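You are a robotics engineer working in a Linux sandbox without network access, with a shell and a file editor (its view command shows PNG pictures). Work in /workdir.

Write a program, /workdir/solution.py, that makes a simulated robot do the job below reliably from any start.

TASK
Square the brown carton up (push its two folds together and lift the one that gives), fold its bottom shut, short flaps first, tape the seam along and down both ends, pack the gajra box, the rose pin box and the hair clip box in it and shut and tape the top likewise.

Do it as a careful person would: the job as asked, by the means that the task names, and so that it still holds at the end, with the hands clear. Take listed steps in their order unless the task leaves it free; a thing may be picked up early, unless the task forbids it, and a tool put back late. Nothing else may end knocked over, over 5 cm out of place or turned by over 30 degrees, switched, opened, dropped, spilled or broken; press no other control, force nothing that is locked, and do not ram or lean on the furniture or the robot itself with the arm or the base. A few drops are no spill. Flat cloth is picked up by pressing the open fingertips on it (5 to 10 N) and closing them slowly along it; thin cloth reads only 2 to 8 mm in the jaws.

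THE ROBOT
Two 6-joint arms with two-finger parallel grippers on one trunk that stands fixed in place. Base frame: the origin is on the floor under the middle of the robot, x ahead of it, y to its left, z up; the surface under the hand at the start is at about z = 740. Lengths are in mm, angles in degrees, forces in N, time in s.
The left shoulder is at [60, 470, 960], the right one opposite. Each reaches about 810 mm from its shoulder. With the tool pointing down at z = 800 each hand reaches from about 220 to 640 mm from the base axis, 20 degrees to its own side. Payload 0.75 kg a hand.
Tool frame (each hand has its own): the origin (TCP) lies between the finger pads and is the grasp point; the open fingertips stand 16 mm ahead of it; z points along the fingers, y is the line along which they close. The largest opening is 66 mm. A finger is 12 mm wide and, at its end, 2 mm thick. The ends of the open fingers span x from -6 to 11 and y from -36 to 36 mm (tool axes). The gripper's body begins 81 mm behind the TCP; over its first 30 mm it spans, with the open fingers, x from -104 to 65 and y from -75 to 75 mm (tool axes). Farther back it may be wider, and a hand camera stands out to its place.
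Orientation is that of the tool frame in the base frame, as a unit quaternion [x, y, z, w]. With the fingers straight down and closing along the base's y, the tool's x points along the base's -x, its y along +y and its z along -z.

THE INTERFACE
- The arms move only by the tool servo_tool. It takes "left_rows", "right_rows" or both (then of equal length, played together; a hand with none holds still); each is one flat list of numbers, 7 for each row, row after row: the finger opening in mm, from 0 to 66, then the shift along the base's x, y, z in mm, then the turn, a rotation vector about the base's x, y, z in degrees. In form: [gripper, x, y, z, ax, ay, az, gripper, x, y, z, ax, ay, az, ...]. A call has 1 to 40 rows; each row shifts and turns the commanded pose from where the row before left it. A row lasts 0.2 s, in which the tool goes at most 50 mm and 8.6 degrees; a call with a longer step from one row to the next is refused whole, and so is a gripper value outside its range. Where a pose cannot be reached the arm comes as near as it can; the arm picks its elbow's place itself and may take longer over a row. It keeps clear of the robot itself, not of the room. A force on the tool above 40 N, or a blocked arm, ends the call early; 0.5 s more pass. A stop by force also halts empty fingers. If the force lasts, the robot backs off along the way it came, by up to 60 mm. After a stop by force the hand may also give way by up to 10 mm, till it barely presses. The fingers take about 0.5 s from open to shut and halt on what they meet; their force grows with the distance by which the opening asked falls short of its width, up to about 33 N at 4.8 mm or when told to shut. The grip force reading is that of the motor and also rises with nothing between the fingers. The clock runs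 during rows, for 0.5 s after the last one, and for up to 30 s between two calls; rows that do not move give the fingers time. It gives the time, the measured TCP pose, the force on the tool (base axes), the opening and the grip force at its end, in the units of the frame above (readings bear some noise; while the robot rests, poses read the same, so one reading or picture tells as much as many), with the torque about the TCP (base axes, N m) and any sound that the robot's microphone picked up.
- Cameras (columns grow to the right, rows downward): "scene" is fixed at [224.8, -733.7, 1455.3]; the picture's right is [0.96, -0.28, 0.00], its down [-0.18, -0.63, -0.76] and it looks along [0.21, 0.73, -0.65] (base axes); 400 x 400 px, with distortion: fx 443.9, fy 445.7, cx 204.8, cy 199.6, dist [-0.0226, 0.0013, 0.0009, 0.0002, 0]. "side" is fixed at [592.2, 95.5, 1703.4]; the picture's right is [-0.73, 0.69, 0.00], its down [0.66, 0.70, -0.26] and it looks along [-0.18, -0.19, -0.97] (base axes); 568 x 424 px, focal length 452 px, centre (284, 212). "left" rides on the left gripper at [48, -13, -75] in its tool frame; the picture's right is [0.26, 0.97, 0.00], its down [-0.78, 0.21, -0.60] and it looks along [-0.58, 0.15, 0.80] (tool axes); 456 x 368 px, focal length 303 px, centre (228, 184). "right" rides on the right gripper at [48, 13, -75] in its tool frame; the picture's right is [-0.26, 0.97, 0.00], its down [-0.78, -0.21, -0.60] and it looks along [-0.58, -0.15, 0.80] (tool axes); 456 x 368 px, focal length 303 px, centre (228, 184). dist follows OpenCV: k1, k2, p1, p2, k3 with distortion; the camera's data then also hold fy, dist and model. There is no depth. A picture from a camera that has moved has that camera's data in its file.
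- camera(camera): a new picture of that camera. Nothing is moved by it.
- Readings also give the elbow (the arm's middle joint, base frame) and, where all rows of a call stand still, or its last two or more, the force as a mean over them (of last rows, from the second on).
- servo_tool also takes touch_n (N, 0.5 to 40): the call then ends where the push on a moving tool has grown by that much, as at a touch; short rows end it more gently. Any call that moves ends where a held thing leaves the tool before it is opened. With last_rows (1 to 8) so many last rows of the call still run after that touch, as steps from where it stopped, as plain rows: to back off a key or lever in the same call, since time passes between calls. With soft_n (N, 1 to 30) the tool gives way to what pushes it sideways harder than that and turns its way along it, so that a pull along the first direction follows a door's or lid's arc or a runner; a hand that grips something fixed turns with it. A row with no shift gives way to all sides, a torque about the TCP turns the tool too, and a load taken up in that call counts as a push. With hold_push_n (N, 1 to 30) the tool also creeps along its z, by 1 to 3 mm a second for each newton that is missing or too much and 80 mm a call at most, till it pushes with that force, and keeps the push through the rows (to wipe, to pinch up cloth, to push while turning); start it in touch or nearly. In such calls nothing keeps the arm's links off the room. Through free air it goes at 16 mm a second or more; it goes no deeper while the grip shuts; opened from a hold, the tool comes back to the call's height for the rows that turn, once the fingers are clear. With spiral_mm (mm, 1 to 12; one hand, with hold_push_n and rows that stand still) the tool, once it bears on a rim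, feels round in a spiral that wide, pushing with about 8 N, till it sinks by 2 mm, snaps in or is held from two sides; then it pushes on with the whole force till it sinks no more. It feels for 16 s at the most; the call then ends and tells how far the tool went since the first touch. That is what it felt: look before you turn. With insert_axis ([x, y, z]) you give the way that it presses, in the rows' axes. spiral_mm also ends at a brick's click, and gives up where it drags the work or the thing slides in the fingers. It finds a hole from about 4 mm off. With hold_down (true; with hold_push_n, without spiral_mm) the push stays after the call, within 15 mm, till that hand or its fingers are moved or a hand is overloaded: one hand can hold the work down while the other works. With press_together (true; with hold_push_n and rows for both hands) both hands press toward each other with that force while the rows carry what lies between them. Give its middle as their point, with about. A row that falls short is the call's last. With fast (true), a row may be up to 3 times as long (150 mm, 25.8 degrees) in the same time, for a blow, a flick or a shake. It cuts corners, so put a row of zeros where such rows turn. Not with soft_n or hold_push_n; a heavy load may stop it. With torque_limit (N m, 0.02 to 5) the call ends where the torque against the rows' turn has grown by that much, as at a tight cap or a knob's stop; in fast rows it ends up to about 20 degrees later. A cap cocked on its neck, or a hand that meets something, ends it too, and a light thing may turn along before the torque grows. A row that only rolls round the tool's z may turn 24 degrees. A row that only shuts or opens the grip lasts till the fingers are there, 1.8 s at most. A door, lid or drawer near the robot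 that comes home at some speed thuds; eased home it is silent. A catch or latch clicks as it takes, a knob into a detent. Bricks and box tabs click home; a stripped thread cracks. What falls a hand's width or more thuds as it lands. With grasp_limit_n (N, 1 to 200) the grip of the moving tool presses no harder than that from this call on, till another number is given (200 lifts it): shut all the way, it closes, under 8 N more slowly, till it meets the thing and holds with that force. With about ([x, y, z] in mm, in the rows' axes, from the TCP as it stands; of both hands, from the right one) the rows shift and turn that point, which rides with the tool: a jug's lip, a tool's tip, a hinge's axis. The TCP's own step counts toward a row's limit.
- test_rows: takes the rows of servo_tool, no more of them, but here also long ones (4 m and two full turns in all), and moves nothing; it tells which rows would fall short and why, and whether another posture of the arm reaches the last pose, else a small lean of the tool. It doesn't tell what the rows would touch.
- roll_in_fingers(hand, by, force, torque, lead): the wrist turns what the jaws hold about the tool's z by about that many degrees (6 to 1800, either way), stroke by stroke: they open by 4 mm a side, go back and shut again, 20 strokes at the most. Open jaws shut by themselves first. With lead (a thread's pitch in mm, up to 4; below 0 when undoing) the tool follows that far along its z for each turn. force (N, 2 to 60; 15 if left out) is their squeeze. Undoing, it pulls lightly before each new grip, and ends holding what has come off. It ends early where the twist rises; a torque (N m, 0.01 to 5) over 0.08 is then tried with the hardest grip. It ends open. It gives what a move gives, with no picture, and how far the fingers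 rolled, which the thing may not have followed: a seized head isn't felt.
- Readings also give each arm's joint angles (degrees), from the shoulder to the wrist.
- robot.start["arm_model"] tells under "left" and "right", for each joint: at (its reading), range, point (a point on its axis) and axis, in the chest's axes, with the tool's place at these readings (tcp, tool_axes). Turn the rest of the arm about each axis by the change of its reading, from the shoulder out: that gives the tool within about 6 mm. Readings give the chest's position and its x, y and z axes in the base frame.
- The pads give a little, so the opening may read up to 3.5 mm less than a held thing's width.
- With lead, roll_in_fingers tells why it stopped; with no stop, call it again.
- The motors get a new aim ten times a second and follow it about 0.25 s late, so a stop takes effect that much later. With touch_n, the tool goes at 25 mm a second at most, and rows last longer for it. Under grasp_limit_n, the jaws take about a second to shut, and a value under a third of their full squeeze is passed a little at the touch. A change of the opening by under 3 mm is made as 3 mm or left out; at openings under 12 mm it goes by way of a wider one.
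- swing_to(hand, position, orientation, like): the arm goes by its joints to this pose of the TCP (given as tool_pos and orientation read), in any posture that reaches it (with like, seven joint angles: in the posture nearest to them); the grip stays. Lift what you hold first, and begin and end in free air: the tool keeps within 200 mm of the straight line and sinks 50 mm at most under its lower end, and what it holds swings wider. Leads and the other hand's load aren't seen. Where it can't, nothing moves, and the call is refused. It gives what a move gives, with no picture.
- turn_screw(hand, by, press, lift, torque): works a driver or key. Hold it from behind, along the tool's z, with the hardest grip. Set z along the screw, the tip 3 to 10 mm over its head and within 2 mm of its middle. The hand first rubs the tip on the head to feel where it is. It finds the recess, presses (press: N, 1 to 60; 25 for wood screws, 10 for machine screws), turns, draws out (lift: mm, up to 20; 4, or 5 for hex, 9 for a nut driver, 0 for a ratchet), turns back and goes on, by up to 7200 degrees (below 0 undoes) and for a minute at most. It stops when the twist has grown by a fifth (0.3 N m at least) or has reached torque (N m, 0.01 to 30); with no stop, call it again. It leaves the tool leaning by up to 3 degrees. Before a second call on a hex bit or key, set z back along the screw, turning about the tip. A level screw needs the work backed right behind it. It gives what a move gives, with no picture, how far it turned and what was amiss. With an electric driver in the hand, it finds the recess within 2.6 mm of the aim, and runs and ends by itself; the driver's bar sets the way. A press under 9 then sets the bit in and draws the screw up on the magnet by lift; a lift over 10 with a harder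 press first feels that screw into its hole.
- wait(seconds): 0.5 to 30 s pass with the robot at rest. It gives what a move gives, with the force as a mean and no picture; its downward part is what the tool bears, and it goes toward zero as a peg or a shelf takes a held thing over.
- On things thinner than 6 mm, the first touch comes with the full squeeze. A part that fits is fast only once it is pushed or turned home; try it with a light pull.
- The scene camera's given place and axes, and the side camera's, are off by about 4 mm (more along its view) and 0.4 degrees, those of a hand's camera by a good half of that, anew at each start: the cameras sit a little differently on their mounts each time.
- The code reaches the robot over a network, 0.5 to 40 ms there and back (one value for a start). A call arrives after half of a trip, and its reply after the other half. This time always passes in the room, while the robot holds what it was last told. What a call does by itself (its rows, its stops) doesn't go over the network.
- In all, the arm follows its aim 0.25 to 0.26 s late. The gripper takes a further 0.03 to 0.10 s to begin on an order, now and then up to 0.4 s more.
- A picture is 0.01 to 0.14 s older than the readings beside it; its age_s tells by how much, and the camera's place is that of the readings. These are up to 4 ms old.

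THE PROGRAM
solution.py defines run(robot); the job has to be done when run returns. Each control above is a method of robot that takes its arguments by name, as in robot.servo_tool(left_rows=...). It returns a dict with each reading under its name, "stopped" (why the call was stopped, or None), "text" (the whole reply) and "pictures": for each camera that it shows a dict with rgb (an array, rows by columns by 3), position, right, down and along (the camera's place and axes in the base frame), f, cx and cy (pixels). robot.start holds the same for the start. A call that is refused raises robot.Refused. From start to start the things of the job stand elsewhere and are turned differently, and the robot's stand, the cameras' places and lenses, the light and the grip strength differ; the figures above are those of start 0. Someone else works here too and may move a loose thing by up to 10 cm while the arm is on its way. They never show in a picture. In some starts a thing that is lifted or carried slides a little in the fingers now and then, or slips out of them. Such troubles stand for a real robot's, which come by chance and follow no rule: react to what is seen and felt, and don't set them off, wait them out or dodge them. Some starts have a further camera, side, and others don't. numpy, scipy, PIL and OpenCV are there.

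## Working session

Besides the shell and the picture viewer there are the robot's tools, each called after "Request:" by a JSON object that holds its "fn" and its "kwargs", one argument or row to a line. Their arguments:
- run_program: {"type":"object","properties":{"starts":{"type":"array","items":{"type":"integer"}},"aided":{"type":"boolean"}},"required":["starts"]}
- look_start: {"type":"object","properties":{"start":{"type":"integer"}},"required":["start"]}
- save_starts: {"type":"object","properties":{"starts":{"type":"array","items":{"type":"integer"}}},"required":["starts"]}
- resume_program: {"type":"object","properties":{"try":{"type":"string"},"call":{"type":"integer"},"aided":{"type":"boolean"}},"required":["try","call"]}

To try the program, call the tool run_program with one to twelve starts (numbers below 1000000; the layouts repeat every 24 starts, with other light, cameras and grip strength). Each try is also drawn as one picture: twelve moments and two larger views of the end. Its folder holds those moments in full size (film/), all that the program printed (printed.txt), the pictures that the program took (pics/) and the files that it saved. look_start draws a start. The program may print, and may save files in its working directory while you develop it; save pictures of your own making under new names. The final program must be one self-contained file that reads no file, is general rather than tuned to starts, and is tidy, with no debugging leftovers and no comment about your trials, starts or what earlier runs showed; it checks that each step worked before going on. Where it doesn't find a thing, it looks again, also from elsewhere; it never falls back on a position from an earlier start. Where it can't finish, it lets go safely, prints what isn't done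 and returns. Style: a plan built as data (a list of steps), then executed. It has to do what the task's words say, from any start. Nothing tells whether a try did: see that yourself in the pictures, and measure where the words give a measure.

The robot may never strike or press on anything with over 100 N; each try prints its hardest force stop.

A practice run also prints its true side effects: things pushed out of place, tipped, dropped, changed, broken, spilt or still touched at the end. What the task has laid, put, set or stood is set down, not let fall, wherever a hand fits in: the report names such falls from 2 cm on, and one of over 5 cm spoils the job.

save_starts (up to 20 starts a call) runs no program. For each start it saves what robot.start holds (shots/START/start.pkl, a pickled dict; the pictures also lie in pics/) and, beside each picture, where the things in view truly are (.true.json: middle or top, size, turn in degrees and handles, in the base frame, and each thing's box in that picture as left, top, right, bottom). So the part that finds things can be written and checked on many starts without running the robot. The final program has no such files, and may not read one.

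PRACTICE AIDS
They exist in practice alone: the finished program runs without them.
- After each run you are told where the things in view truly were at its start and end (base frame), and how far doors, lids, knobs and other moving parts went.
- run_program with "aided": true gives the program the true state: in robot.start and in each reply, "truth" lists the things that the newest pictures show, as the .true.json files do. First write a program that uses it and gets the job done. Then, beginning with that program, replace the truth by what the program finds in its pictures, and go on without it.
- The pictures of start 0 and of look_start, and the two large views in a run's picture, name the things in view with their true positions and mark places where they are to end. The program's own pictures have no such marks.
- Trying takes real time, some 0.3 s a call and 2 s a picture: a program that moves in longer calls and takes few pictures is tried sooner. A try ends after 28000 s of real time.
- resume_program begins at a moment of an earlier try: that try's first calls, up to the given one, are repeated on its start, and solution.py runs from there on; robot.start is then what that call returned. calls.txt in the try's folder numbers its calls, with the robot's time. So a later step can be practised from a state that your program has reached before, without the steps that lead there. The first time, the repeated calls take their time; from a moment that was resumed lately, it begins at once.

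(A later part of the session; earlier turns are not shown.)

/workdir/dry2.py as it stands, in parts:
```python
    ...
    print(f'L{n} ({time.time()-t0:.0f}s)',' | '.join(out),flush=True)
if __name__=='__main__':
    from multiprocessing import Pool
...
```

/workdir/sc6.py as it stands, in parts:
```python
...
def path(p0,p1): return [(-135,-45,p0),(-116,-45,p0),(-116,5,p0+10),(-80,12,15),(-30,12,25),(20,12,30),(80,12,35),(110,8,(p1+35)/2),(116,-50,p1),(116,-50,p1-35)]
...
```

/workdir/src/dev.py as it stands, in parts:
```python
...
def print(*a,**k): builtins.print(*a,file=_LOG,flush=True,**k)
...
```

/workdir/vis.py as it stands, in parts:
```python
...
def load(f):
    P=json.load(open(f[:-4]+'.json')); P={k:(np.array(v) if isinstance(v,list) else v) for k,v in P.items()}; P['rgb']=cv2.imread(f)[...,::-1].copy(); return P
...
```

View /workdir/runs/133_start120/film.png

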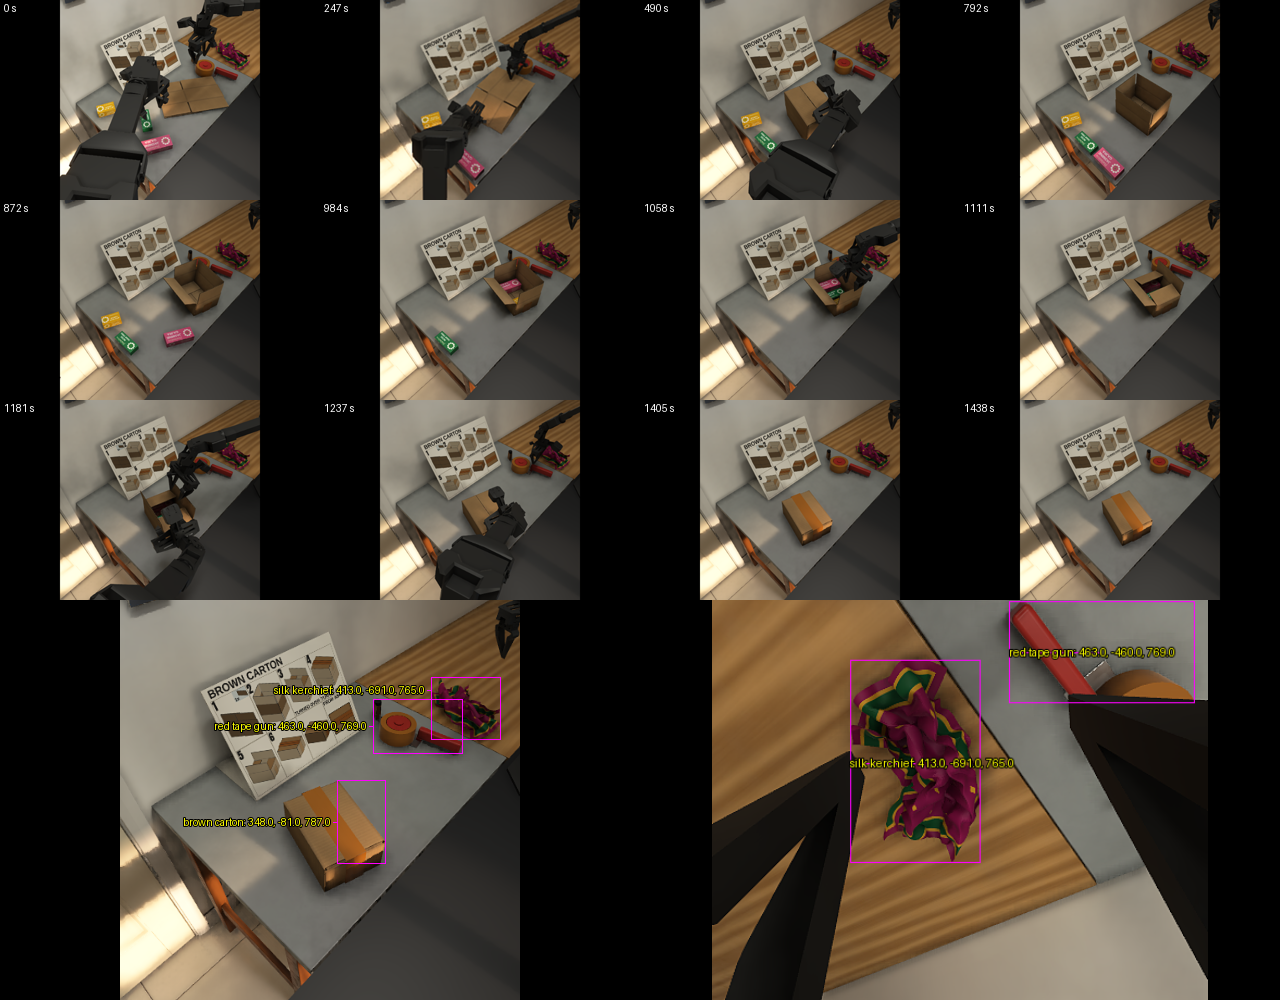

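```bash
cd /workdir && cat > t60.py <<'E'
#!/usr/bin/env python3
"""t60.py RUN out starts... : the pictures of each tape check of a final build"""
import sys,glob,os,cv2,json,numpy as np
run,out=sys.argv[1],sys.argv[2]
rows=[]
for s in sys.argv[3:]:
    d=f'runs/{run}_start{s}/pics'
    fs=sorted(glob.glob(d+'/*.png'),key=lambda f:int(os.path.basename(f).split('_')[0]))
    names=[os.path.basename(f)[:-4] for f in fs]
    print(s,[n for n in names if 'right' in n or 'left' in n])
E
python3 t60.py 133 m.png 118 119 120 | cut -c1-1500; tail -25 runs/133_start120/calls.txt | cut -c1-160; cat runs/133_start120/pics/$(ls runs/133_start120/pics | tail -2 | head -1)
```

```text
118 ['000_left', '000_right', '010_left', '015_left', '019_left', '024_left', '032_right', '036_right', '040_right', '047_right', '057_left', '071_left', '210_left', '229_left', '231_left', '251_left', '317_right', '320_right', '368_left', '382_right', '401_left', '416_right', '435_left', '449_right', '536_left', '554_left', '556_left', '575_left', '735_left', '774_left', '791_left', '793_left', '803_left', '843_right', '846_right']
119 ['000_left', '000_right', '010_left', '015_left', '020_left', '025_left', '033_right', '038_right', '042_right', '047_right', '057_left', '204_left', '222_left', '224_left', '244_left', '312_right', '315_right', '362_left', '377_right', '396_left', '411_right', '431_left', '445_right', '531_left', '548_left', '550_left', '569_left', '689_right', '692_right']
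120 ['000_left', '000_right', '010_left', '015_left', '019_left', '024_left', '032_right', '036_right', '040_right', '047_right', '056_left', '071_left', '224_left', '242_left', '244_left', '263_left', '349_right', '352_right', '400_left', '414_right', '433_left', '448_right', '467_left', '481_right', '569_left', '586_left', '588_left', '607_left', '671_right', '674_right']
614 1370.4 s servo_tool
615 1371.9 s swing_to
616 1373.4 s servo_tool
617 1381.0 s servo_tool
618 1384.7 s servo_tool
619 1389.8 s servo_tool
620 1391.3 s servo_tool
621 1393.0 s servo_tool
622 1399.2 s servo_tool
623 1404.9 s servo_tool
624 1404.9 s camera
625 1404.9 s camera
626 1412.3 s camera
627 1412.3 s camera
628 1420.0 s camera
629 1420.0 s camera
630 1420.1 s camera
631 1420.1 s camera
632 1425.3 s servo_tool
633 1426.0 s servo_tool
634 1426.0 s camera
635 1430.8 s servo_tool
636 1431.6 s servo_tool
637 1431.6 s camera
638 1438.4 s servo_tool
{"position": [58.4, 89.3, 966.7], "right": [0.5454, 0.8012, 0.2462], "down": [0.377, -0.4969, 0.7816], "along": [0.7486, -0.3335, -0.5731], "f": 303.4, "cx": 228.0, "cy": 184.0, "age_s": 0.106}
```

```bash
cd /workdir && cat > t60.py <<'E'
#!/usr/bin/env python3
"""t60.py RUN out starts... : the pictures of each tape check of a final build"""
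import sys,glob,os,cv2,json,numpy as np
run,out=sys.argv[1],sys.argv[2]
rows=[]
def proj(j,p):
    d=np.array(p)-np.array(j['position']); z=d@np.array(j['along'])
    return j['cx']+j['f']*(d@np.array(j['right']))/z, j['cy']+j['f']*(d@np.array(j['down']))/z, j['f']/z
for s in sys.argv[3:]:
    d=f'runs/{run}_start{s}/pics'
    fs=sorted(glob.glob(d+'/*.png'),key=lambda f:int(os.path.basename(f).split('_')[0]))
    names=[(int(os.path.basename(f).split('_')[0]),os.path.basename(f)[:-4].split('_')[1],f) for f in fs]
    pairs=[k for k in range(len(names)-1) if names[k][1]==names[k+1][1]=='right' and names[k][0]>100 and names[k+1][0]-names[k][0]<=6]
    pairs=[k for k in pairs if k-1 not in pairs]
    print(s,[names[k][0] for k in pairs])
    row=[]
    for k in pairs:
        # the steeper fixed camera
        best=None
        for m in (k-1,k-2):
            j=json.load(open(names[m][2][:-4]+'.json'))
            if best is None or j['along'][2]<best[0]['along'][2]: best=(j,names[m][2])
        j,f=best
        u,v,sc=proj(j,(375,-25,830))
        r=int(160*sc)
        im=cv2.getRectSubPix(cv2.imread(f),(2*r,2*r),(float(u),float(v)))
        im=cv2.resize(im,(230,230),interpolation=cv2.INTER_CUBIC)
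        cv2.putText(im,f'{s}/{names[k][0]}',(4,16),0,0.55,(0,255,255),2)
        row.append(im)
        for m in (k,k+1):
            im=cv2.imread(names[m][2])
            row.append(cv2.resize(im,(285,230),interpolation=cv2.INTER_AREA))
    for i in range(0,len(row),6): rows.append(np.hstack(row[i:i+6]))
W=max(r.shape[1] for r in rows)
cv2.imwrite(out,np.vstack([np.pad(r,((0,0),(0,W-r.shape[1]),(0,0))) for r in rows]))
E
python3 t60.py 133 m.png 118 119 120 121 122 123; python3 t60.py 133 m2.png 124 125 126 127 128 129
```

```text
118 [317, 843]
119 [312, 689]
120 [349, 671]
121 [380, 739]
122 [318, 797]
123 [497, 850]
124 [463, 785]
125 [436, 864]
126 [333, 850]
127 [388, 846]
128 [330, 658]
129 [368, 788]
```

View /workdir/m.png

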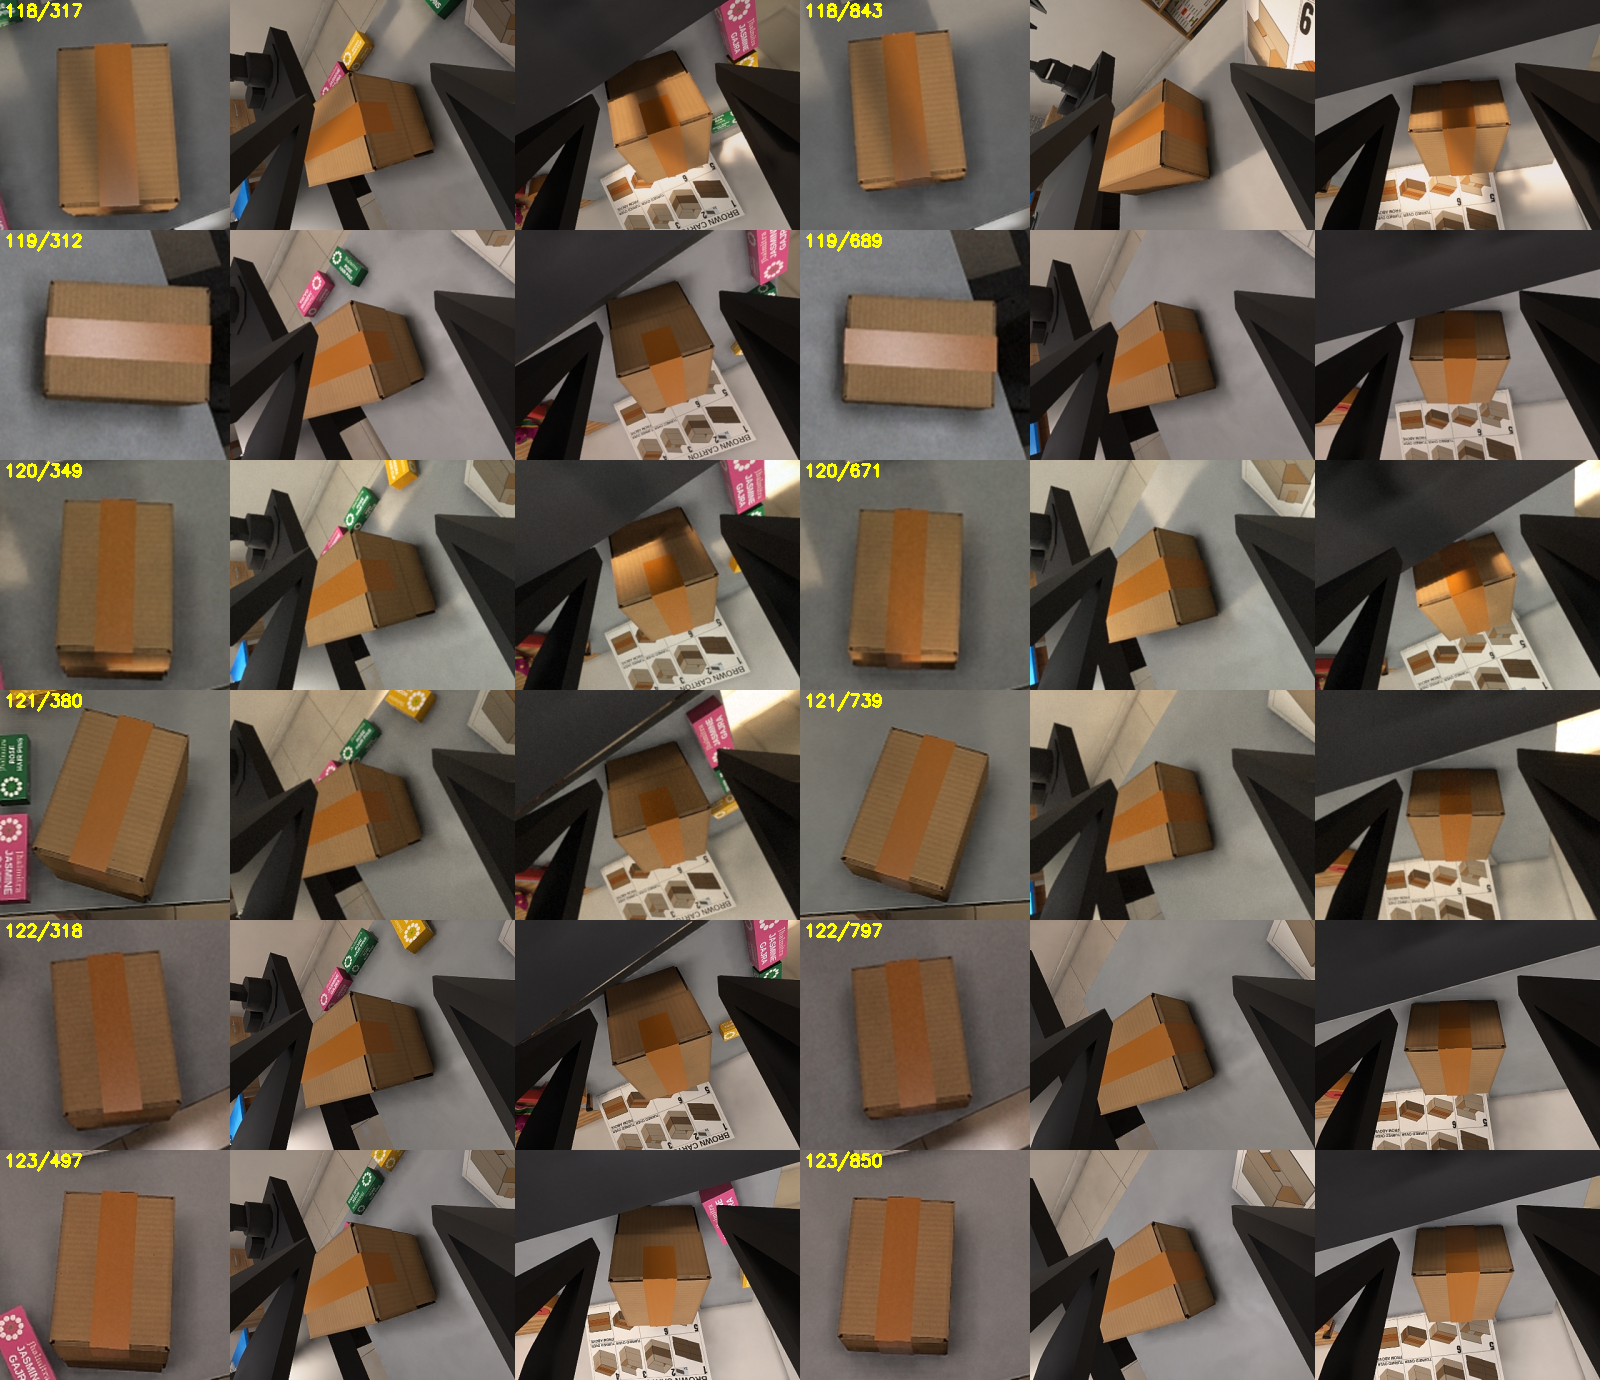

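View /workdir/m2.png

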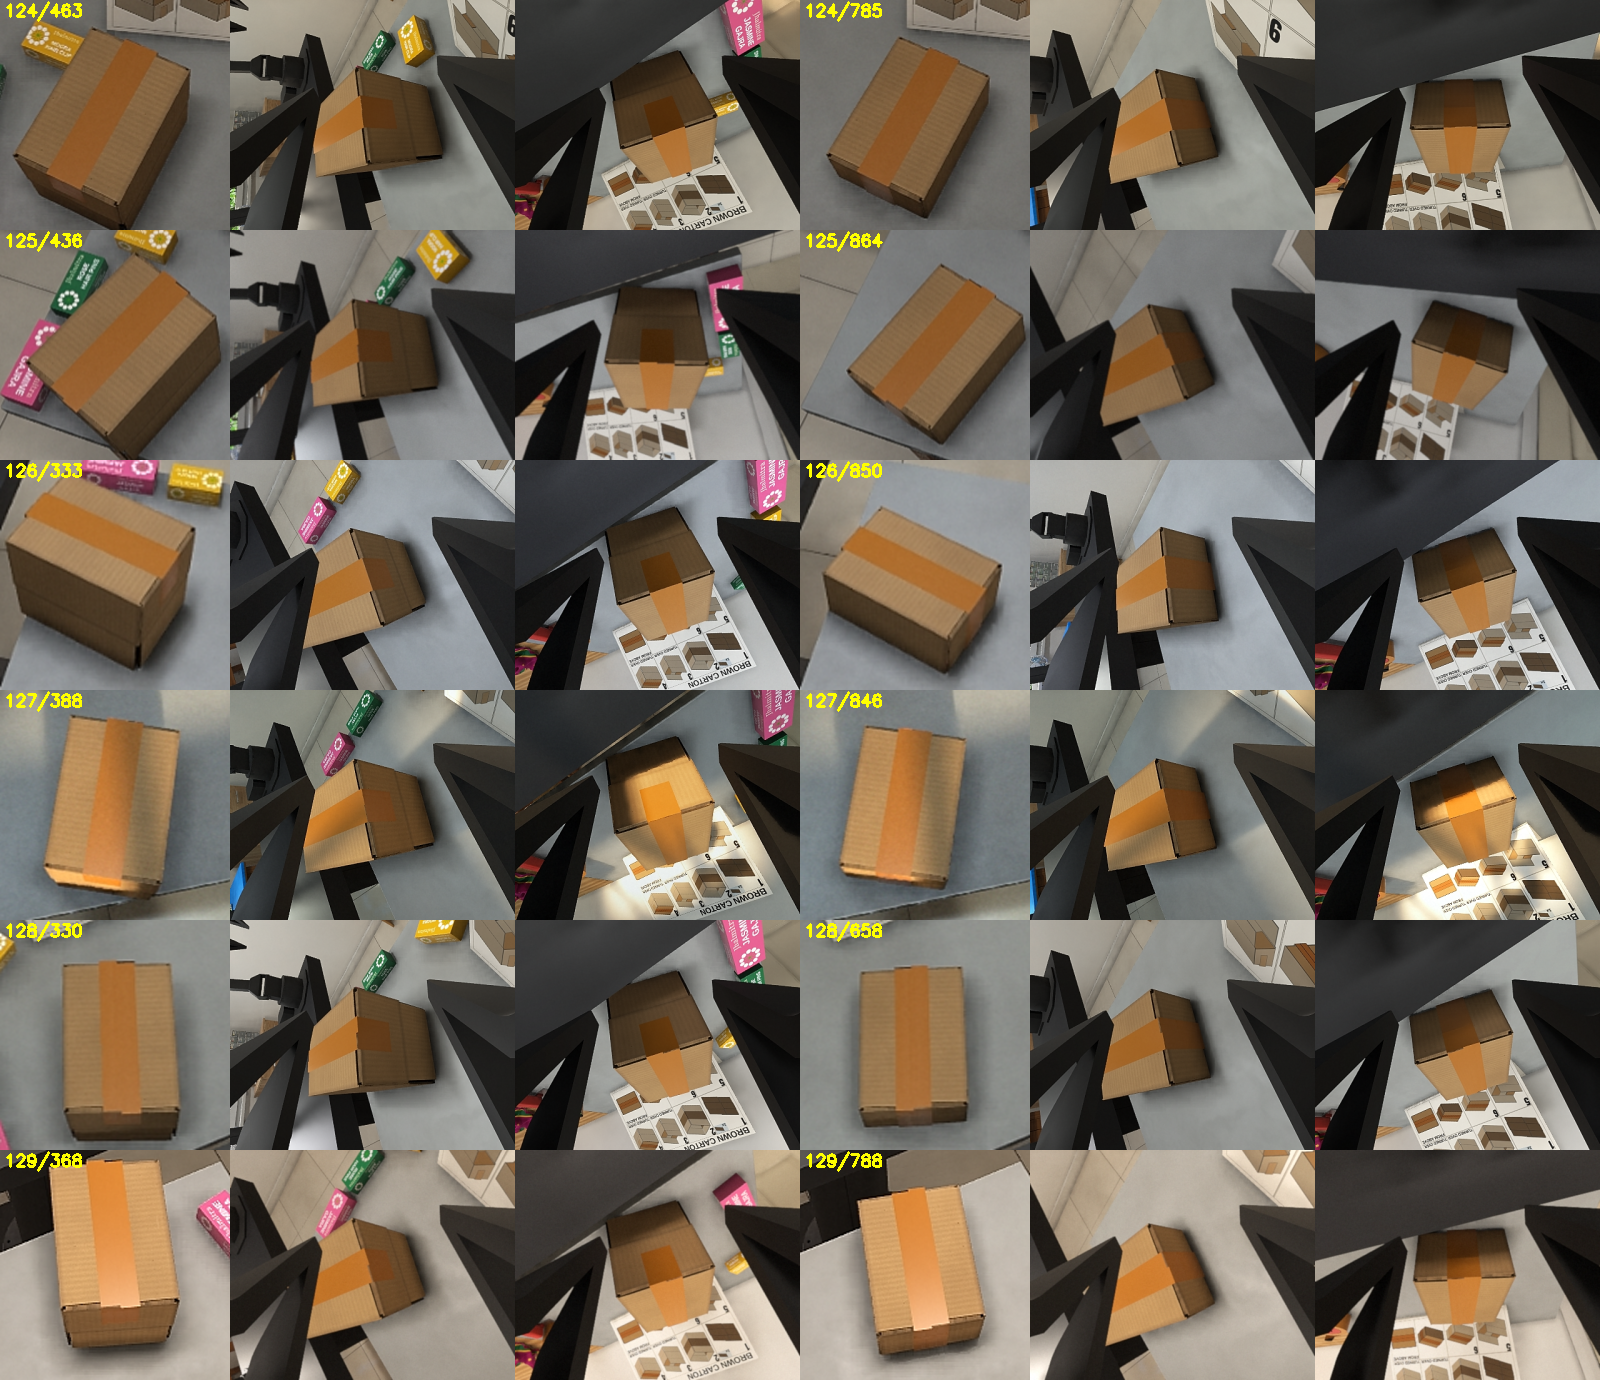

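```bash
cd /workdir && grep -n "    def \|^class \|^def " src/job.py | cut -c1-120 | tr '\n' ';' | sed 's/    def //g' | cut -c1-4500; echo; grep -n "gun_home\|self.home" src/job.py
```

```text
12:class Job:;13:__init__(self, robot):;25:obstacles(self, *without):;30:other_arm(self, hand):;34:must(self, **move):;38:glide(self, hand, stops, opening, push):;43:go(self, hand, way, without=(), load=None):;52:is_resting(self, hand):;55:rest(self, *hands):;60:back_off(self, hand, distance, opening=None):;63:pinch(self, hand, surely=True):;68:pick(self, hand, options, what, *without):;76:release(self, hand, opening):;80:withdraw(self, hand):;97:let_go(self):;106:look_about(self):;118:find(self, name, search, views=None):;125:find_box(self, name, views=None):;134:find_gun(self, views=None):;139:find_carton(self, *keys, hands=()):;141:    search(views):;151:find_flaps(self):;160:confirm(self, thing):;167:take_stock(self, views):;186:survey(self):;190:look_round(self, hand, target):;209:calibrate(self):;230:squeeze_spot(self):;234:fold_spot(self, y=-165):;238:pack_spot(self):;241:square_spot(self):;244:seam_spot(self):;248:turn_spot(self):;253:work_area(self):;261:grips(self, box, depth=20):;268:pull_closer(self, box):;286:take_box(self, hand, name, choices):;313:put_box(self, hand, box, grip):;321:is_free(self, box, blocks, gap):;326:parking(self, box, grip):;337:clear_table(self):;359:find_stance(self):;370:slide_flat(self):;394:squeeze_open(self):;406:    stop(angle, force, roll, pitch):;410:    lifter(angle, force, height=0):;414:    squeeze(*arc, rest=1):;421:    gives_way(crease):;457:stand_up(self):;484:bend_square(self):;522:carry(self, goal, held, lift=14):;535:hold_right_flap(self, goal, height):;550:bring_to(self, goal):;561:fold_short_flap(self, side):;571:    at(R, angle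, radius, tilt, gap, opening=None):;576:    bending(radius):;601:shut_long_flaps(self):;614:    side(angle, opening=0, back=0, force=3):;620:    pusher(angle, force=0, off=0):;625:    straddle(height, across, force):;628:    bend_both():;675:is_taped(self):;678:free_spot(self):;682:handle_gun(self, gun, options):;684:    approach(way):;687:    rated(cost, way, first, second):;708:hoists(self, gun):;710:    raised(gun, angle, up, *grip):;721:drags(self, gun):;731:fetch_gun(self):;741:lift_gun(self):;754:carry_gun(self, tip, R):;758:turning(self):;766:take_gun(self):;779:put_gun(self):;791:roller(self, along, height, lean, aside=0, skew=0, swing=0, push=0):;799:comfort(self, places, **pose):;806:aim_gun(self, find):;819:roll(self, *places, step=12, **pose):;823:pry(self):;827:roll_top(self, first, last, aside):;853:tape_top(self, first, last, rips):;861:wall_pose(self, end):;863:    rating(lean, swing):;870:roll_wall(self, end, start, rips):;879:    press(along, height, force):;903:tape_wall(self, end):;922:tack_seam(self):;944:tape_seam(self):;956:end_taping(self):;969:look_at_wall(self, side, turn):;984:check_tape(self):;988:    is_bare(place):;1008:push_aside(self):;1010:    beside(carton, gap):;1030:turn_over(self):;1041:            at(gap, force, z, angle, f=0):;1061:bend_left_flap(self, tilts, stroke, leave):;1074:open_flap(self):;1087:raise_flap(self):;1102:hand_over(self, name):;1127:pack(self, name, slot):;1154:packing_grips(self, box):;

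19:        self.front = self.edge = self.gun_home = self.gun_hold = self.doubted = None
135:        rolls = (0, 90, 180) if self.gun_home else (0,)
717:            lay = [with_gun(raised(self.gun_home, angle, up, roll + gun.roll, angle / 2.5))
733:        for _ in range(5 if self.gun_home else 0):
744:        way, self.gun_home = gun_grip(gun), self.gun_home or gun
780:        way, turning = gun_grip(self.gun_home), self.turning()
963:            if self.find_gun().apart(self.gun_home) < tolerance:
```

```bash
cd /workdir && sed -n '97,228p;675,790p;922,968p' src/job.py
```

```text
    def let_go(self):
        for hand in ("right", "left", "right", "left"):
            try:
                self.withdraw(hand)
            except (Trouble, self.rig.robot.Refused) as trouble:
                print(f"The {hand} hand did not get clear: {trouble}.")

    # ------------------------------------------------------------ looking

    def look_about(self):
        """Swings the resting arms, to see with their cameras and past them."""
        views, free = [], [hand for hand in HANDS if self.is_resting(hand)]
        for turn in (-20, 20):
            for hand in free:
                self.glide(hand, [vec(25 - 10 * MIRROR[hand] + turn, -22, 105, 0, 100, 0)], 66, np.zeros(3))
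                views.append(self.eyes.view(hand))
            views += self.eyes.views()
        for hand in free:
            self.rest(hand)
        return views

    def find(self, name, search, views=None):
        """What a search finds in the fixed cameras' pictures, or else from elsewhere."""
        found = search(views or self.eyes.views()) or search(self.look_about())
        if not found:
            raise Trouble(f"the {name} is not to be seen")
        return found

    def find_box(self, name, views=None):
        """Looks for a box near where it was or, at first, left of the carton; failing that, anywhere."""
        last = self.boxes.get(name)
        guesses = [Box(0, 0, yaw, name, last.size if last else BOXES[name]) for yaw in (0, 45, 90, 135)]
        near = last.at()[:2, None] + (-130, 130) if last else (BOX_AREA[0], (self.carton.y + 150, 330))
        self.boxes[name] = self.find(name, lambda views: self.eyes.search(views, guesses, near)
                                     or self.eyes.search(views, guesses, BOX_AREA), views)
        return self.boxes[name]

    def find_gun(self, views=None):
        rolls = (0, 90, 180) if self.gun_home else (0,)
        self.gun = self.find("tape gun", lambda views: self.eyes.find_gun(views, rolls, self.carton), views)
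        return self.gun

    def find_carton(self, *keys, hands=()):
        """Fits the carton near where it should be, or else anywhere on the table."""
        def search(views):
            found = self.eyes.refine(views, self.carton, POSE + keys, 12)
            if found and found.apart(self.carton) < 40:
                return found
            guesses = [replace(self.carton, x=0, y=0, yaw=self.carton.yaw + turn) for turn in (0, -35, 35)]
            return self.eyes.search(views, guesses, CARTON_AREA, POSE + keys)

        self.carton = self.find("carton", search, self.eyes.views() + [self.eyes.view(hand) for hand in hands])
        return self.carton

    def find_flaps(self):
        """Sees how far the long flaps are folded in. Unless the pictures clearly say otherwise, they are as thought."""
        match, keys = Match(self.eyes.views(), self.carton, 110), POSE + ("left", "right")
        guesses = [replace(self.carton, left=left, right=right) for left, right in product((0, 45, 90), repeat=2)]
        other = match.climb(max((match.climb(guess, 8, 2) for guess in guesses), key=match.score), 8, keys=keys)
        same = match.climb(self.carton, 8)
        self.carton = other if match.score(other) > match.score(same) + 3000 else same
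        return self.carton

    def confirm(self, thing):
        """Makes sure that nobody has moved a thing while the hands were on their way to it."""
        found_again = type(self.doubted) is type(thing) and self.doubted.apart(thing) < 6
        if not found_again and self.eyes.has_moved(thing):
            self.doubted = replace(thing)
            raise Trouble("something has been moved")

    def take_stock(self, views):
        """Finds all things and the table's edges."""
        eyes = self.eyes
        self.leaflet = eyes.find_leaflet(views)
        eyes.set_decoys(views, self.leaflet.faces())
        guesses = [Carton(0, 0, yaw) for yaw in (-120, -90, -60)]
        self.carton = self.find("flat carton", lambda views: eyes.search(views, guesses, CARTON_AREA), views)
        self.carton.yaw = wrap(self.carton.yaw + 90, 180) - 90
        self.find_gun(views)
        leftmost = max(self.find_box(name, views).y for name in BOXES)
        things = (self.carton, self.gun, *self.boxes.values())
        self.edge = eyes.find_edge(views, 90, np.arange(leftmost + 20, 360, 2), np.arange(-760, -320, 5), things[:1])
        self.front = -eyes.find_edge(views, 180, np.arange(-350, -198, 2), np.arange(20, 760, 5) - self.edge, things, 5)
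        self.furniture = [Block((self.front + 400, self.edge - 600, TABLE - 50), np.eye(3), (800, 1200, 100)),
                          Block((20, 0, 780), np.eye(3), (320, 1200, 120))]
        next_table = [quad(vec(self.front + x, self.edge - y, TABLE), X * 50, Y * 50)
                      for x, y in product(range(50, 600, 100), (860, 960, 1060))]
        eyes.set_decoys(views, self.leaflet.faces(), next_table)

    def survey(self):
        self.rest()
        self.take_stock(self.eyes.views())

    def look_round(self, hand, target):
        """Pictures of a place from four postures of an arm that differ as much as may be."""
        options, taken, weights = [], [vec(55, 20, 70, 0, 90, 55)], vec(1, 1, 1, 1, 1.5, 0.5)
        for roll, tilt, turn in product(range(0, 360, 30), (0, 25, 50), (0, -35, 35)):
            R = leaning(rot(Z, turn) @ level(target - SHOULDER[hand]), tilt) @ rot(Z, roll)
            way, sight = viewpoint(hand, target, R, 330), R @ SIGHT[hand]
            q = joints(hand, way.tip, R)
            if way.tip[2] > 840 and sight[2] < -0.6 and abs(q[3]) < 125 and ease(hand, [way], self.obstacles()) > 18:
                options.append(q)
        for _ in options[:4]:
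            taken.append(max(options, key=lambda q: min(np.linalg.norm((q - p) * weights) for p in taken)))
        views = []
        for q in sorted(taken[1:], key=lambda q: q[5]):
            self.go(hand, Way(*chain(hand, q)[:2], 66))
            self.rig.move(**{hand: self.rig.goal[hand]}, free=0.1)
            views.append(self.eyes.view(hand))
        self.rest(hand)
        return views

    def calibrate(self):
        """The hands are not quite where they read, nor the cameras where they are said to be."""
        near = sorted(self.boxes.values(), key=lambda box: box.x)[:2]
        targets = {"left": (near[0].at() + near[1].at() + self.carton.at(-120)) / 3, "right": self.carton.at(-30)}
        close = [view for hand in HANDS for view in self.look_round(hand, targets[hand])]
        views, still = self.eyes.views(), []
        for thing in (self.carton, *self.boxes.values()):
            now = self.eyes.refine(views, thing)
            if now and now.apart(thing) < 8:
                still.append(now)
            elif thing is self.carton:
                self.eyes.first = []
                self.take_stock(views)
                raise Trouble("the carton was moved")
        self.eyes.calibrate(self.eyes.first + close + views, still)
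        self.eyes.first = []
        self.take_stock(views)
        self.eyes.learn_background(views, self.carton)

    # ------------------------------------------------------------ where the work is done
    def is_taped(self):
        return self.taped >= set(self.carton.tape())

    def free_spot(self):
        """The middle of the table's bare part."""
        return vec(self.front + 185, min(self.edge - 525, -305), TABLE)

    def handle_gun(self, gun, options):
        """Grips the fallen gun and moves it, by the easiest of (cost, grip, first part, second part) options."""
        def approach(way):
            return way.shifted(-way.R[:, 2] * 70, way.grip)

        def rated(cost, way, first, second):
            ways = [approach(way), way, *first]
            cost -= 4 * min(clearance(ways, [plate, *self.leaflet.blocks()]) - 10, 0)
            cost -= 4 * min(clearance(ways[:2], gun.blocks()[1:]) - 10, 0)
            cost -= min(margin("right", [approach(second[-1])]), 0) / 2
            return cost, ways, (way, first, second)

        plate = self.furniture[1]
        options = [rated(*option) for option in options]
        way, first, second = self.pick("right", options, "the fallen gun", gun, plate, self.leaflet)
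        self.go("right", approach(way))
        self.must(right=way, step=6, rest=1)
        self.rig.move(right=way.shifted(0, 0), rest=7, options={"grasp_limit_n": 20})
        if self.rig.width("right") > 14:
            self.must(right=first, step=12, turn=4)
            self.glide("right", [joints("right", second[0].tip, second[0].R)], 0, GUN_WEIGHT)
            self.must(right=second, step=10, turn=4, rest=2)
        self.release("right", 60)
        self.back_off("right", 80)
        self.rest("right")

    def hoists(self, gun):
        """Ways to lift the gun by its handle's end, so that it hangs in the fingers, and to lay it in its place."""
        def raised(gun, angle, up, *grip):
            pad = gun.at(141 - 266 * cos(angle), -18 * cos(gun.roll), TABLE + 29 + up + 266 * sin(angle))
            return handle_grip(pad, gun.yaw, *grip)

        for cost, roll, tilt, side in HANDLE_GRIPS:
            lift = [with_gun(raised(gun, angle, up, roll, max(tilt * share, angle / 2 - 45), side * share))
                    for angle, share, up in ((25, 1, 0), (55, 0.7, 0), (85, 0.4, 0), (85, 0.4, 45))]
            lay = [with_gun(raised(self.gun_home, angle, up, roll + gun.roll, angle / 2.5))
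                   for angle, up in ((85, 50), (82, 6), (68, 4), (50, 0), (25, 0), (0, 4))]
            yield cost + 3 * (roll != gun.roll), raised(gun, 0, 0, roll, tilt, side), lift, lay

    def drags(self, gun):
        """Ways to drag the gun to the bare part of the table, and to tip it over there if it stands on its tape."""
        shift, places = self.free_spot() - Y * 40 - gun.at(-20), ((-95, 60), (-76, 60), (-120, 60), (-66, 38))
        for (along, opening), (cost, roll, tilt, side) in product(places, HANDLE_GRIPS):
            pad = gun.point(along, -18, 0)
            way = handle_grip(pad, gun.yaw, roll, tilt, side).shifted(0, opening)
            last = handle_grip(pad + shift + Z * 4, gun.yaw, roll, tilt, side + 55 * (gun.roll == 90))
            path = [with_gun(step) for step in (way.shifted(Z * 12), way.shifted(shift + Z * 12), last)]
            yield 100 - opening + cost + max(self.edge - 750 - pad[1], 0) / 3, way, path, path[-1:]

    def fetch_gun(self):
        """Sets the gun right where a fall has left it wrong side up, out of easy reach or at the table's end."""
        for _ in range(5 if self.gun_home else 0):
            gun = self.find_gun()
            ways = [gun_grip(gun), gun_grip(gun).shifted(Z * 40)]
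            handy = gun.at(-125)[1] > self.edge - 775 and ease("right", ways, self.obstacles(gun)[1:])
            if handy and not gun.roll:
                return
            self.handle_gun(gun, [*self.drags(gun), *(self.hoists(gun) if handy and gun.roll == 180 else ())])

    def lift_gun(self):
        """Grips the handle from above, the hand's small camera toward the nose, and lifts the gun."""
        gun = self.find_gun()
        way, self.gun_home = gun_grip(gun), self.gun_home or gun
        self.go("right", way.shifted(Z * 70, 55))
        self.confirm(gun)
        self.must(right=touch_down(way), step=10)
        self.rig.grip("right", 0, 5)
        if not 14 < self.rig.width("right") < 28 or gun.roll:
            raise Trouble("the fingers did not get the gun's handle")
        self.held["right"] = (gun,)
        self.must(right=with_gun(way.shifted(Z * 160)), step=12)

    def carry_gun(self, tip, R):
        gun = self.held["right"][0]
        self.go("right", Way(tip, R, 0, GUN_WEIGHT), [self.gun], in_hand(gun, gun_grip(gun)))

    def turning(self):
        """Postures, low over the bare part of the table, in which the right arm turns the gun nose down. The straight
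        wrist lies between the middle two."""
        spot = (self.free_spot() - SHOULDER["right"])[:2]
        waist, out = azimuth(spot), (np.linalg.norm(spot) - 495) / 5.2
        return [vec(waist, out + 13, 96 - out, 0, 45, 0), vec(waist, out, 113 - out, 0, 21, 0),
                vec(waist, out, 113 - out, 0, -21, 0), vec(waist - 12, out + 6, 120 - out, -42, -66, 28)]

    def take_gun(self):
        """Lifts the gun, turns it nose down and eases the grip for a moment, so that it hangs straight."""
        turning = self.turning()
        self.lift_gun()
        self.carry_gun(*chain("right", turning[0])[:2])
        self.glide("right", turning[1:2], 0, GUN_WEIGHT)
        self.rig.swing("right", turning[2], GUN_WEIGHT)
        self.glide("right", turning[3:], 0, GUN_WEIGHT)
        for squeeze in (12, 200):
            self.must(right=self.rig.goal["right"], rest=5, options={"grasp_limit_n": squeeze})
        if self.rig.width("right") < 18.3:
            raise Trouble("the gun has slipped in the fingers")

    def put_gun(self):
        way, turning = gun_grip(self.gun_home), self.turning()
        if self.rig.q["right"][4] < 0:
            self.glide("right", turning[:1:-1], 0, GUN_WEIGHT)
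            self.rig.swing("right", turning[1], GUN_WEIGHT)
            self.glide("right", turning[:1], 0, GUN_WEIGHT)
        self.carry_gun(way.tip + Z * 160, way.R)
        self.must(right=[way.shifted(Z * 25, 0, GUN_WEIGHT), way.shifted(0, 0)], step=8, rest=2)
        self.release("right", 55)
        self.back_off("right", 80)
        self.rest("right")

    def tack_seam(self):
        """Tapes a patch over the seam, so that the left hand can go over to holding the carton from the side."""
        if self.is_taped():
            return
        rig, find = self.rig, self.eyes.sight_along(self.carton)
        self.take_gun()
        self.gun_hold = Way(vec(-185, 33, -18), rot(Y, -8) @ DOWN @ HALF_TURN)
        ready = self.roller(-70, 60, 15)
        self.glide("right", [joints("right", ready.tip, ready.R, rig.q["right"])], 0, GUN_WEIGHT)
        self.aim_gun(find)
        self.aside, self.felt = -7.5, False
        if "patch" not in self.taped:
            self.tape_top(-10, -90, 4)
            self.taped.add("patch")
        self.roll((-145, 75, -5))
        self.must(left=rig.goal["left"].shifted(Z * 50), step=12)
        self.rest("left")
        hinge, o = self.find_carton().hinge("left")
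        hold = Way(hinge + Z * CARD - o * 16, leaning(-o, 52), 50)
        self.go("left", hold.shifted(Z * 35, 50))
        self.must(left=[hold, hold.shifted(0, 50, -Z * 6), hold.shifted(0, 50, -Z * 18)], step=4, rest=2)

    def tape_seam(self):
        if self.is_taped():
            return
        self.find_carton(hands=["left"])
        ends = (-93, 101) if "seam" in self.gaps else (-86, 97)
        for part, stroke, *arguments in (("far wall", self.tape_wall, -1), ("seam", self.tape_top, *ends, 9),
                                         ("near wall", self.tape_wall, 1)):
            if part not in self.taped:
                stroke(*arguments)
                self.taped.add(part)
        self.roll((0, 60, 15), swing=max((0, 8, 16), key=lambda swing: self.comfort([(0, 60, 15)], swing=swing)))

    def end_taping(self):
        if "right" in self.held:
            self.must(left=self.rig.goal["left"].shifted(Z * 60 + self.carton.hinge("left")[1] * 30), step=12)
            self.put_gun()
            self.rest("left")
        for tolerance in (36, 48, 70, 100):
            self.fetch_gun()
            if self.find_gun().apart(self.gun_home) < tolerance:
                return
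            self.lift_gun()
            self.put_gun()
        raise Trouble("the gun does not get back to its place")
```

```bash
cd /workdir && cat > t61.py <<'E'
#!/usr/bin/env python3
"""t61.py RUN out starts... : the carton after the last box went in (final build)"""
import sys,glob,os,cv2,json,numpy as np
run,out=sys.argv[1],sys.argv[2]
ims=[]
def proj(j,p):
    d=np.array(p)-np.array(j['position']); z=d@np.array(j['along'])
    return j['cx']+j['f']*(d@np.array(j['right']))/z, j['cy']+j['f']*(d@np.array(j['down']))/z, j['f']/z
for s in sys.argv[3:]:
    d=f'runs/{run}_start{s}/pics'
    fs=sorted(glob.glob(d+'/*.png'),key=lambda f:int(os.path.basename(f).split('_')[0]))
    names=[(int(os.path.basename(f).split('_')[0]),os.path.basename(f)[:-4].split('_')[1],f) for f in fs]
    singles=[k for k in range(1,len(names)-1) if names[k][1]=='right' and names[k+1][1]!='right' and names[k-1][1]!='right' and names[k][0]>100]
    k=singles[-1]
    best=None
    for m in (k+3,k+4):
        j=json.load(open(names[m][2][:-4]+'.json'))
        if best is None or j['along'][2]<best[0]['along'][2]: best=(j,names[m][2])
    j,f=best
    u,v,sc=proj(j,(385,-200,790))
    r=int(200*sc)
    im=cv2.getRectSubPix(cv2.imread(f),(2*r,2*r),(float(u),float(v)))
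    im=cv2.resize(im,(260,260),interpolation=cv2.INTER_CUBIC)
    cv2.putText(im,f'{s}/{os.path.basename(f)[:-4]}',(4,16),0,0.55,(0,255,255),2)
    ims.append(im)
while len(ims)%6: ims.append(ims[0]*0)
cv2.imwrite(out,np.vstack([np.hstack(ims[i:i+6]) for i in range(0,len(ims),6)]))
E
python3 t61.py 133 m.png 118 119 120 121 122 123 124 125 126 127 128 129
```

```text
(no output)
```

View /workdir/m.png

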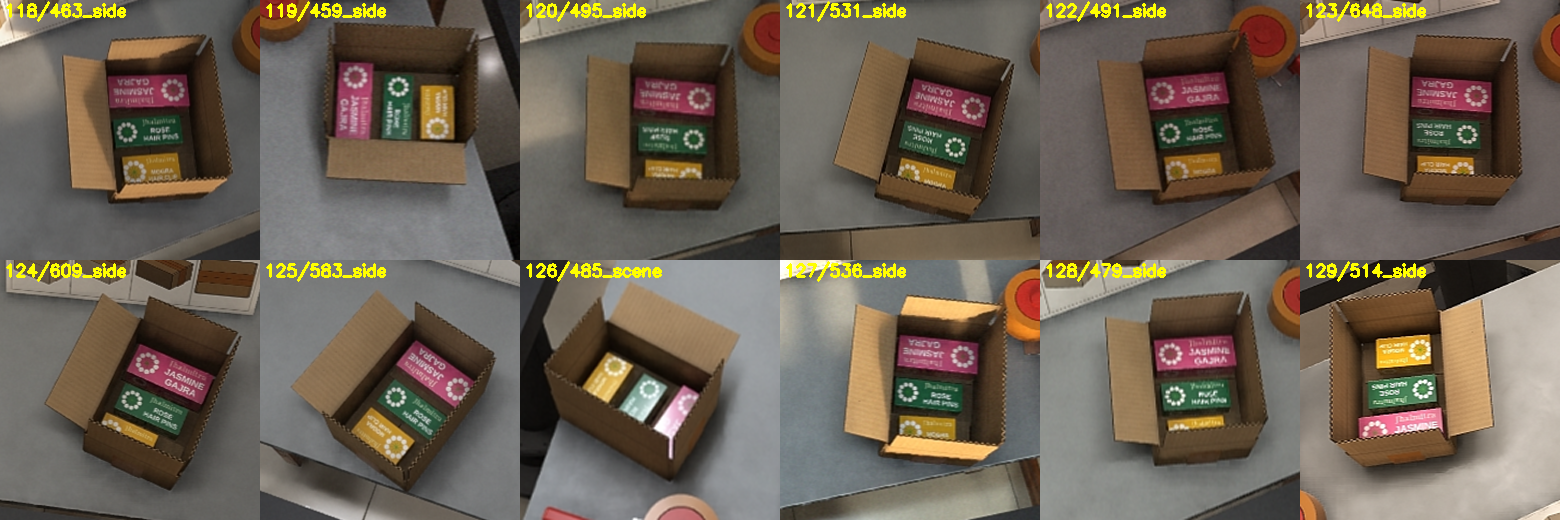

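```bash
cd /workdir && cat > t62.py <<'E'
#!/usr/bin/env python3
"""t62.py RUN start cam x y z radius n [from to]: crops over time"""
import sys,glob,os,cv2,json,numpy as np
def strip(run,s,cam,p,rad,n,a=0,b=9999,size=160):
    d=f'runs/{run}_start{s}/pics'
    fs=sorted(glob.glob(d+f'/*_{cam}.png'),key=lambda f:int(os.path.basename(f).split('_')[0]))
    fs=[f for f in fs if a<=int(os.path.basename(f).split('_')[0])<=b]
    fs=[fs[int(round(i))] for i in np.linspace(0,len(fs)-1,n)]
    ims=[]
    for f in fs:
        j=json.load(open(f[:-4]+'.json'))
        dd=np.array(p)-np.array(j['position']); z=dd@np.array(j['along'])
        u,v,sc=j['cx']+j['f']*(dd@np.array(j['right']))/z, j['cy']+j['f']*(dd@np.array(j['down']))/z, j['f']/z
        r=int(rad*sc)
        im=cv2.resize(cv2.getRectSubPix(cv2.imread(f),(2*r,2*r),(float(u),float(v))),(size,size),interpolation=cv2.INTER_CUBIC)
        cv2.drawMarker(im,(size//2,size//2),(255,255,0),0,8)
        cv2.putText(im,f'{s}/{os.path.basename(f).split("_")[0]}',(4,14),0,0.45,(0,255,255),1)
        ims.append(im)
    return np.hstack(ims)
if __name__=='__main__':
    cv2.imwrite('m.png',np.vstack([strip(133,120,'side',(417,-457,769),230,10,0,130),strip(133,120,'side',(417,-457,769),230,10,130),strip(133,125,'side',(462,-587,769),230,10),strip(133,122,'side',(430,-520,769),260,10,480)]))
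E
python3 t62.py; sed -n '1100,1160p' src/job.py
```

```text
            raise Trouble("the long flap does not stay up")

    def hand_over(self, name):
        """The left hand sets a box down beside the carton, where the right one can grip it."""
        self.bring_to(self.pack_spot())
        for _ in range(4):
            if name in self.boxes and self.carton.blocks()[0].distance(self.find_box(name).at(z=800)) < -20:
                self.packed.append(self.boxes.pop(name))
            if name not in self.boxes:
                return
            others = self.obstacles(self.boxes[name])
            if choose("right", self.packing_grips(self.boxes[name]), others):
                return
            box, grip = self.take_box("left", name, self.grips)
            options = []
            for x, inside, yaw in product(np.arange(30, 200, 15), (15, 30, 45, 70), range(0, 360, 20)):
                y = SHOULDER["right"][1] + np.sqrt((597 - inside)**2 - (self.front + x - SHOULDER["right"][0])**2)
                spot = replace(box, x=self.front + x, y=y, yaw=yaw)
                if self.is_free(spot, others[2:], 12):
                    value = max(ease("right", [way.shifted(shift, 66) for shift in (X * 8, Y * 8, -Y * 12)], others)
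                                for _, (_, way), _ in self.packing_grips(spot))
                    way = box_grip(spot, **grip)
                    options.append((2 * (24 - value), [way.shifted(Z * 50, 66), way.shifted(0, 66)], spot))
            self.put_box("left", choose("left", options, others) or box, grip)
            self.rest("left")
        raise Trouble(f"the {name} does not get to the right hand")

    def pack(self, name, slot):
        """Puts a box in crosswise. At the carton's ends the hand has to tilt."""
        if name not in self.boxes:
            return
        carton = self.find_carton()
        box, grip = self.take_box("right", name, self.packing_grips)
        t, o = az(carton.yaw), carton.hinge("left")[1]
        upright = box_grip(replace(box, x=carton.x, y=carton.y, yaw=azimuth(o), foot=TABLE + 2 * CARD), **grip)
        seat = Way(upright.tip + t * 57 * slot + Z * (10 * abs(slot) + 3) + o * ((WIDTH - box.size[0]) / 4 - 9),
                   rot(np.cross(Z, t), -25 * slot) @ upright.R)
        up = seat.R[:, 2] / seat.R[2, 2]
        ways = [seat.shifted(up * height + o * across)
                for height, across in ((185, 24), (145, 24), (105, 0), (50, 0), (30, 0), (15, 0), (0, 0))]
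        self.go("right", ways[0], [self.boxes[name]], in_hand(box, box_grip(box, **grip)))
        self.confirm(carton)
        for part in (ways[1:4], ways[4:5], ways[5:6]):
            self.must(right=part, step=7, rest=1)
            if self.rig.lag("right")[2] > 4 and self.rig.force("right")[2] > 7:
                raise Trouble(f"the {name} does not go down into the carton")
        self.must(right=ways[6], step=6, rest=1)
        if abs(self.rig.width("right") - box.size[1]) > 7:
            raise Trouble(f"the {name} has slipped out")
        self.release("right", min(box.size[1] + 12, 66))
        self.packed.append(self.boxes.pop(name))
        self.must(right=[way.shifted(0) for way in ways[3::-1]], step=12)
        self.rest("right")

    def packing_grips(self, box):
        for turn in (0, 180):
            turned, grip = replace(box, yaw=box.yaw + turn), dict(tilt=0, along=12, side=0, depth=15)
            way = box_grip(turned, **grip)
            yield 0, [way.shifted(Z * 50, 66), way.shifted(0, 66)], (turned, grip)
```

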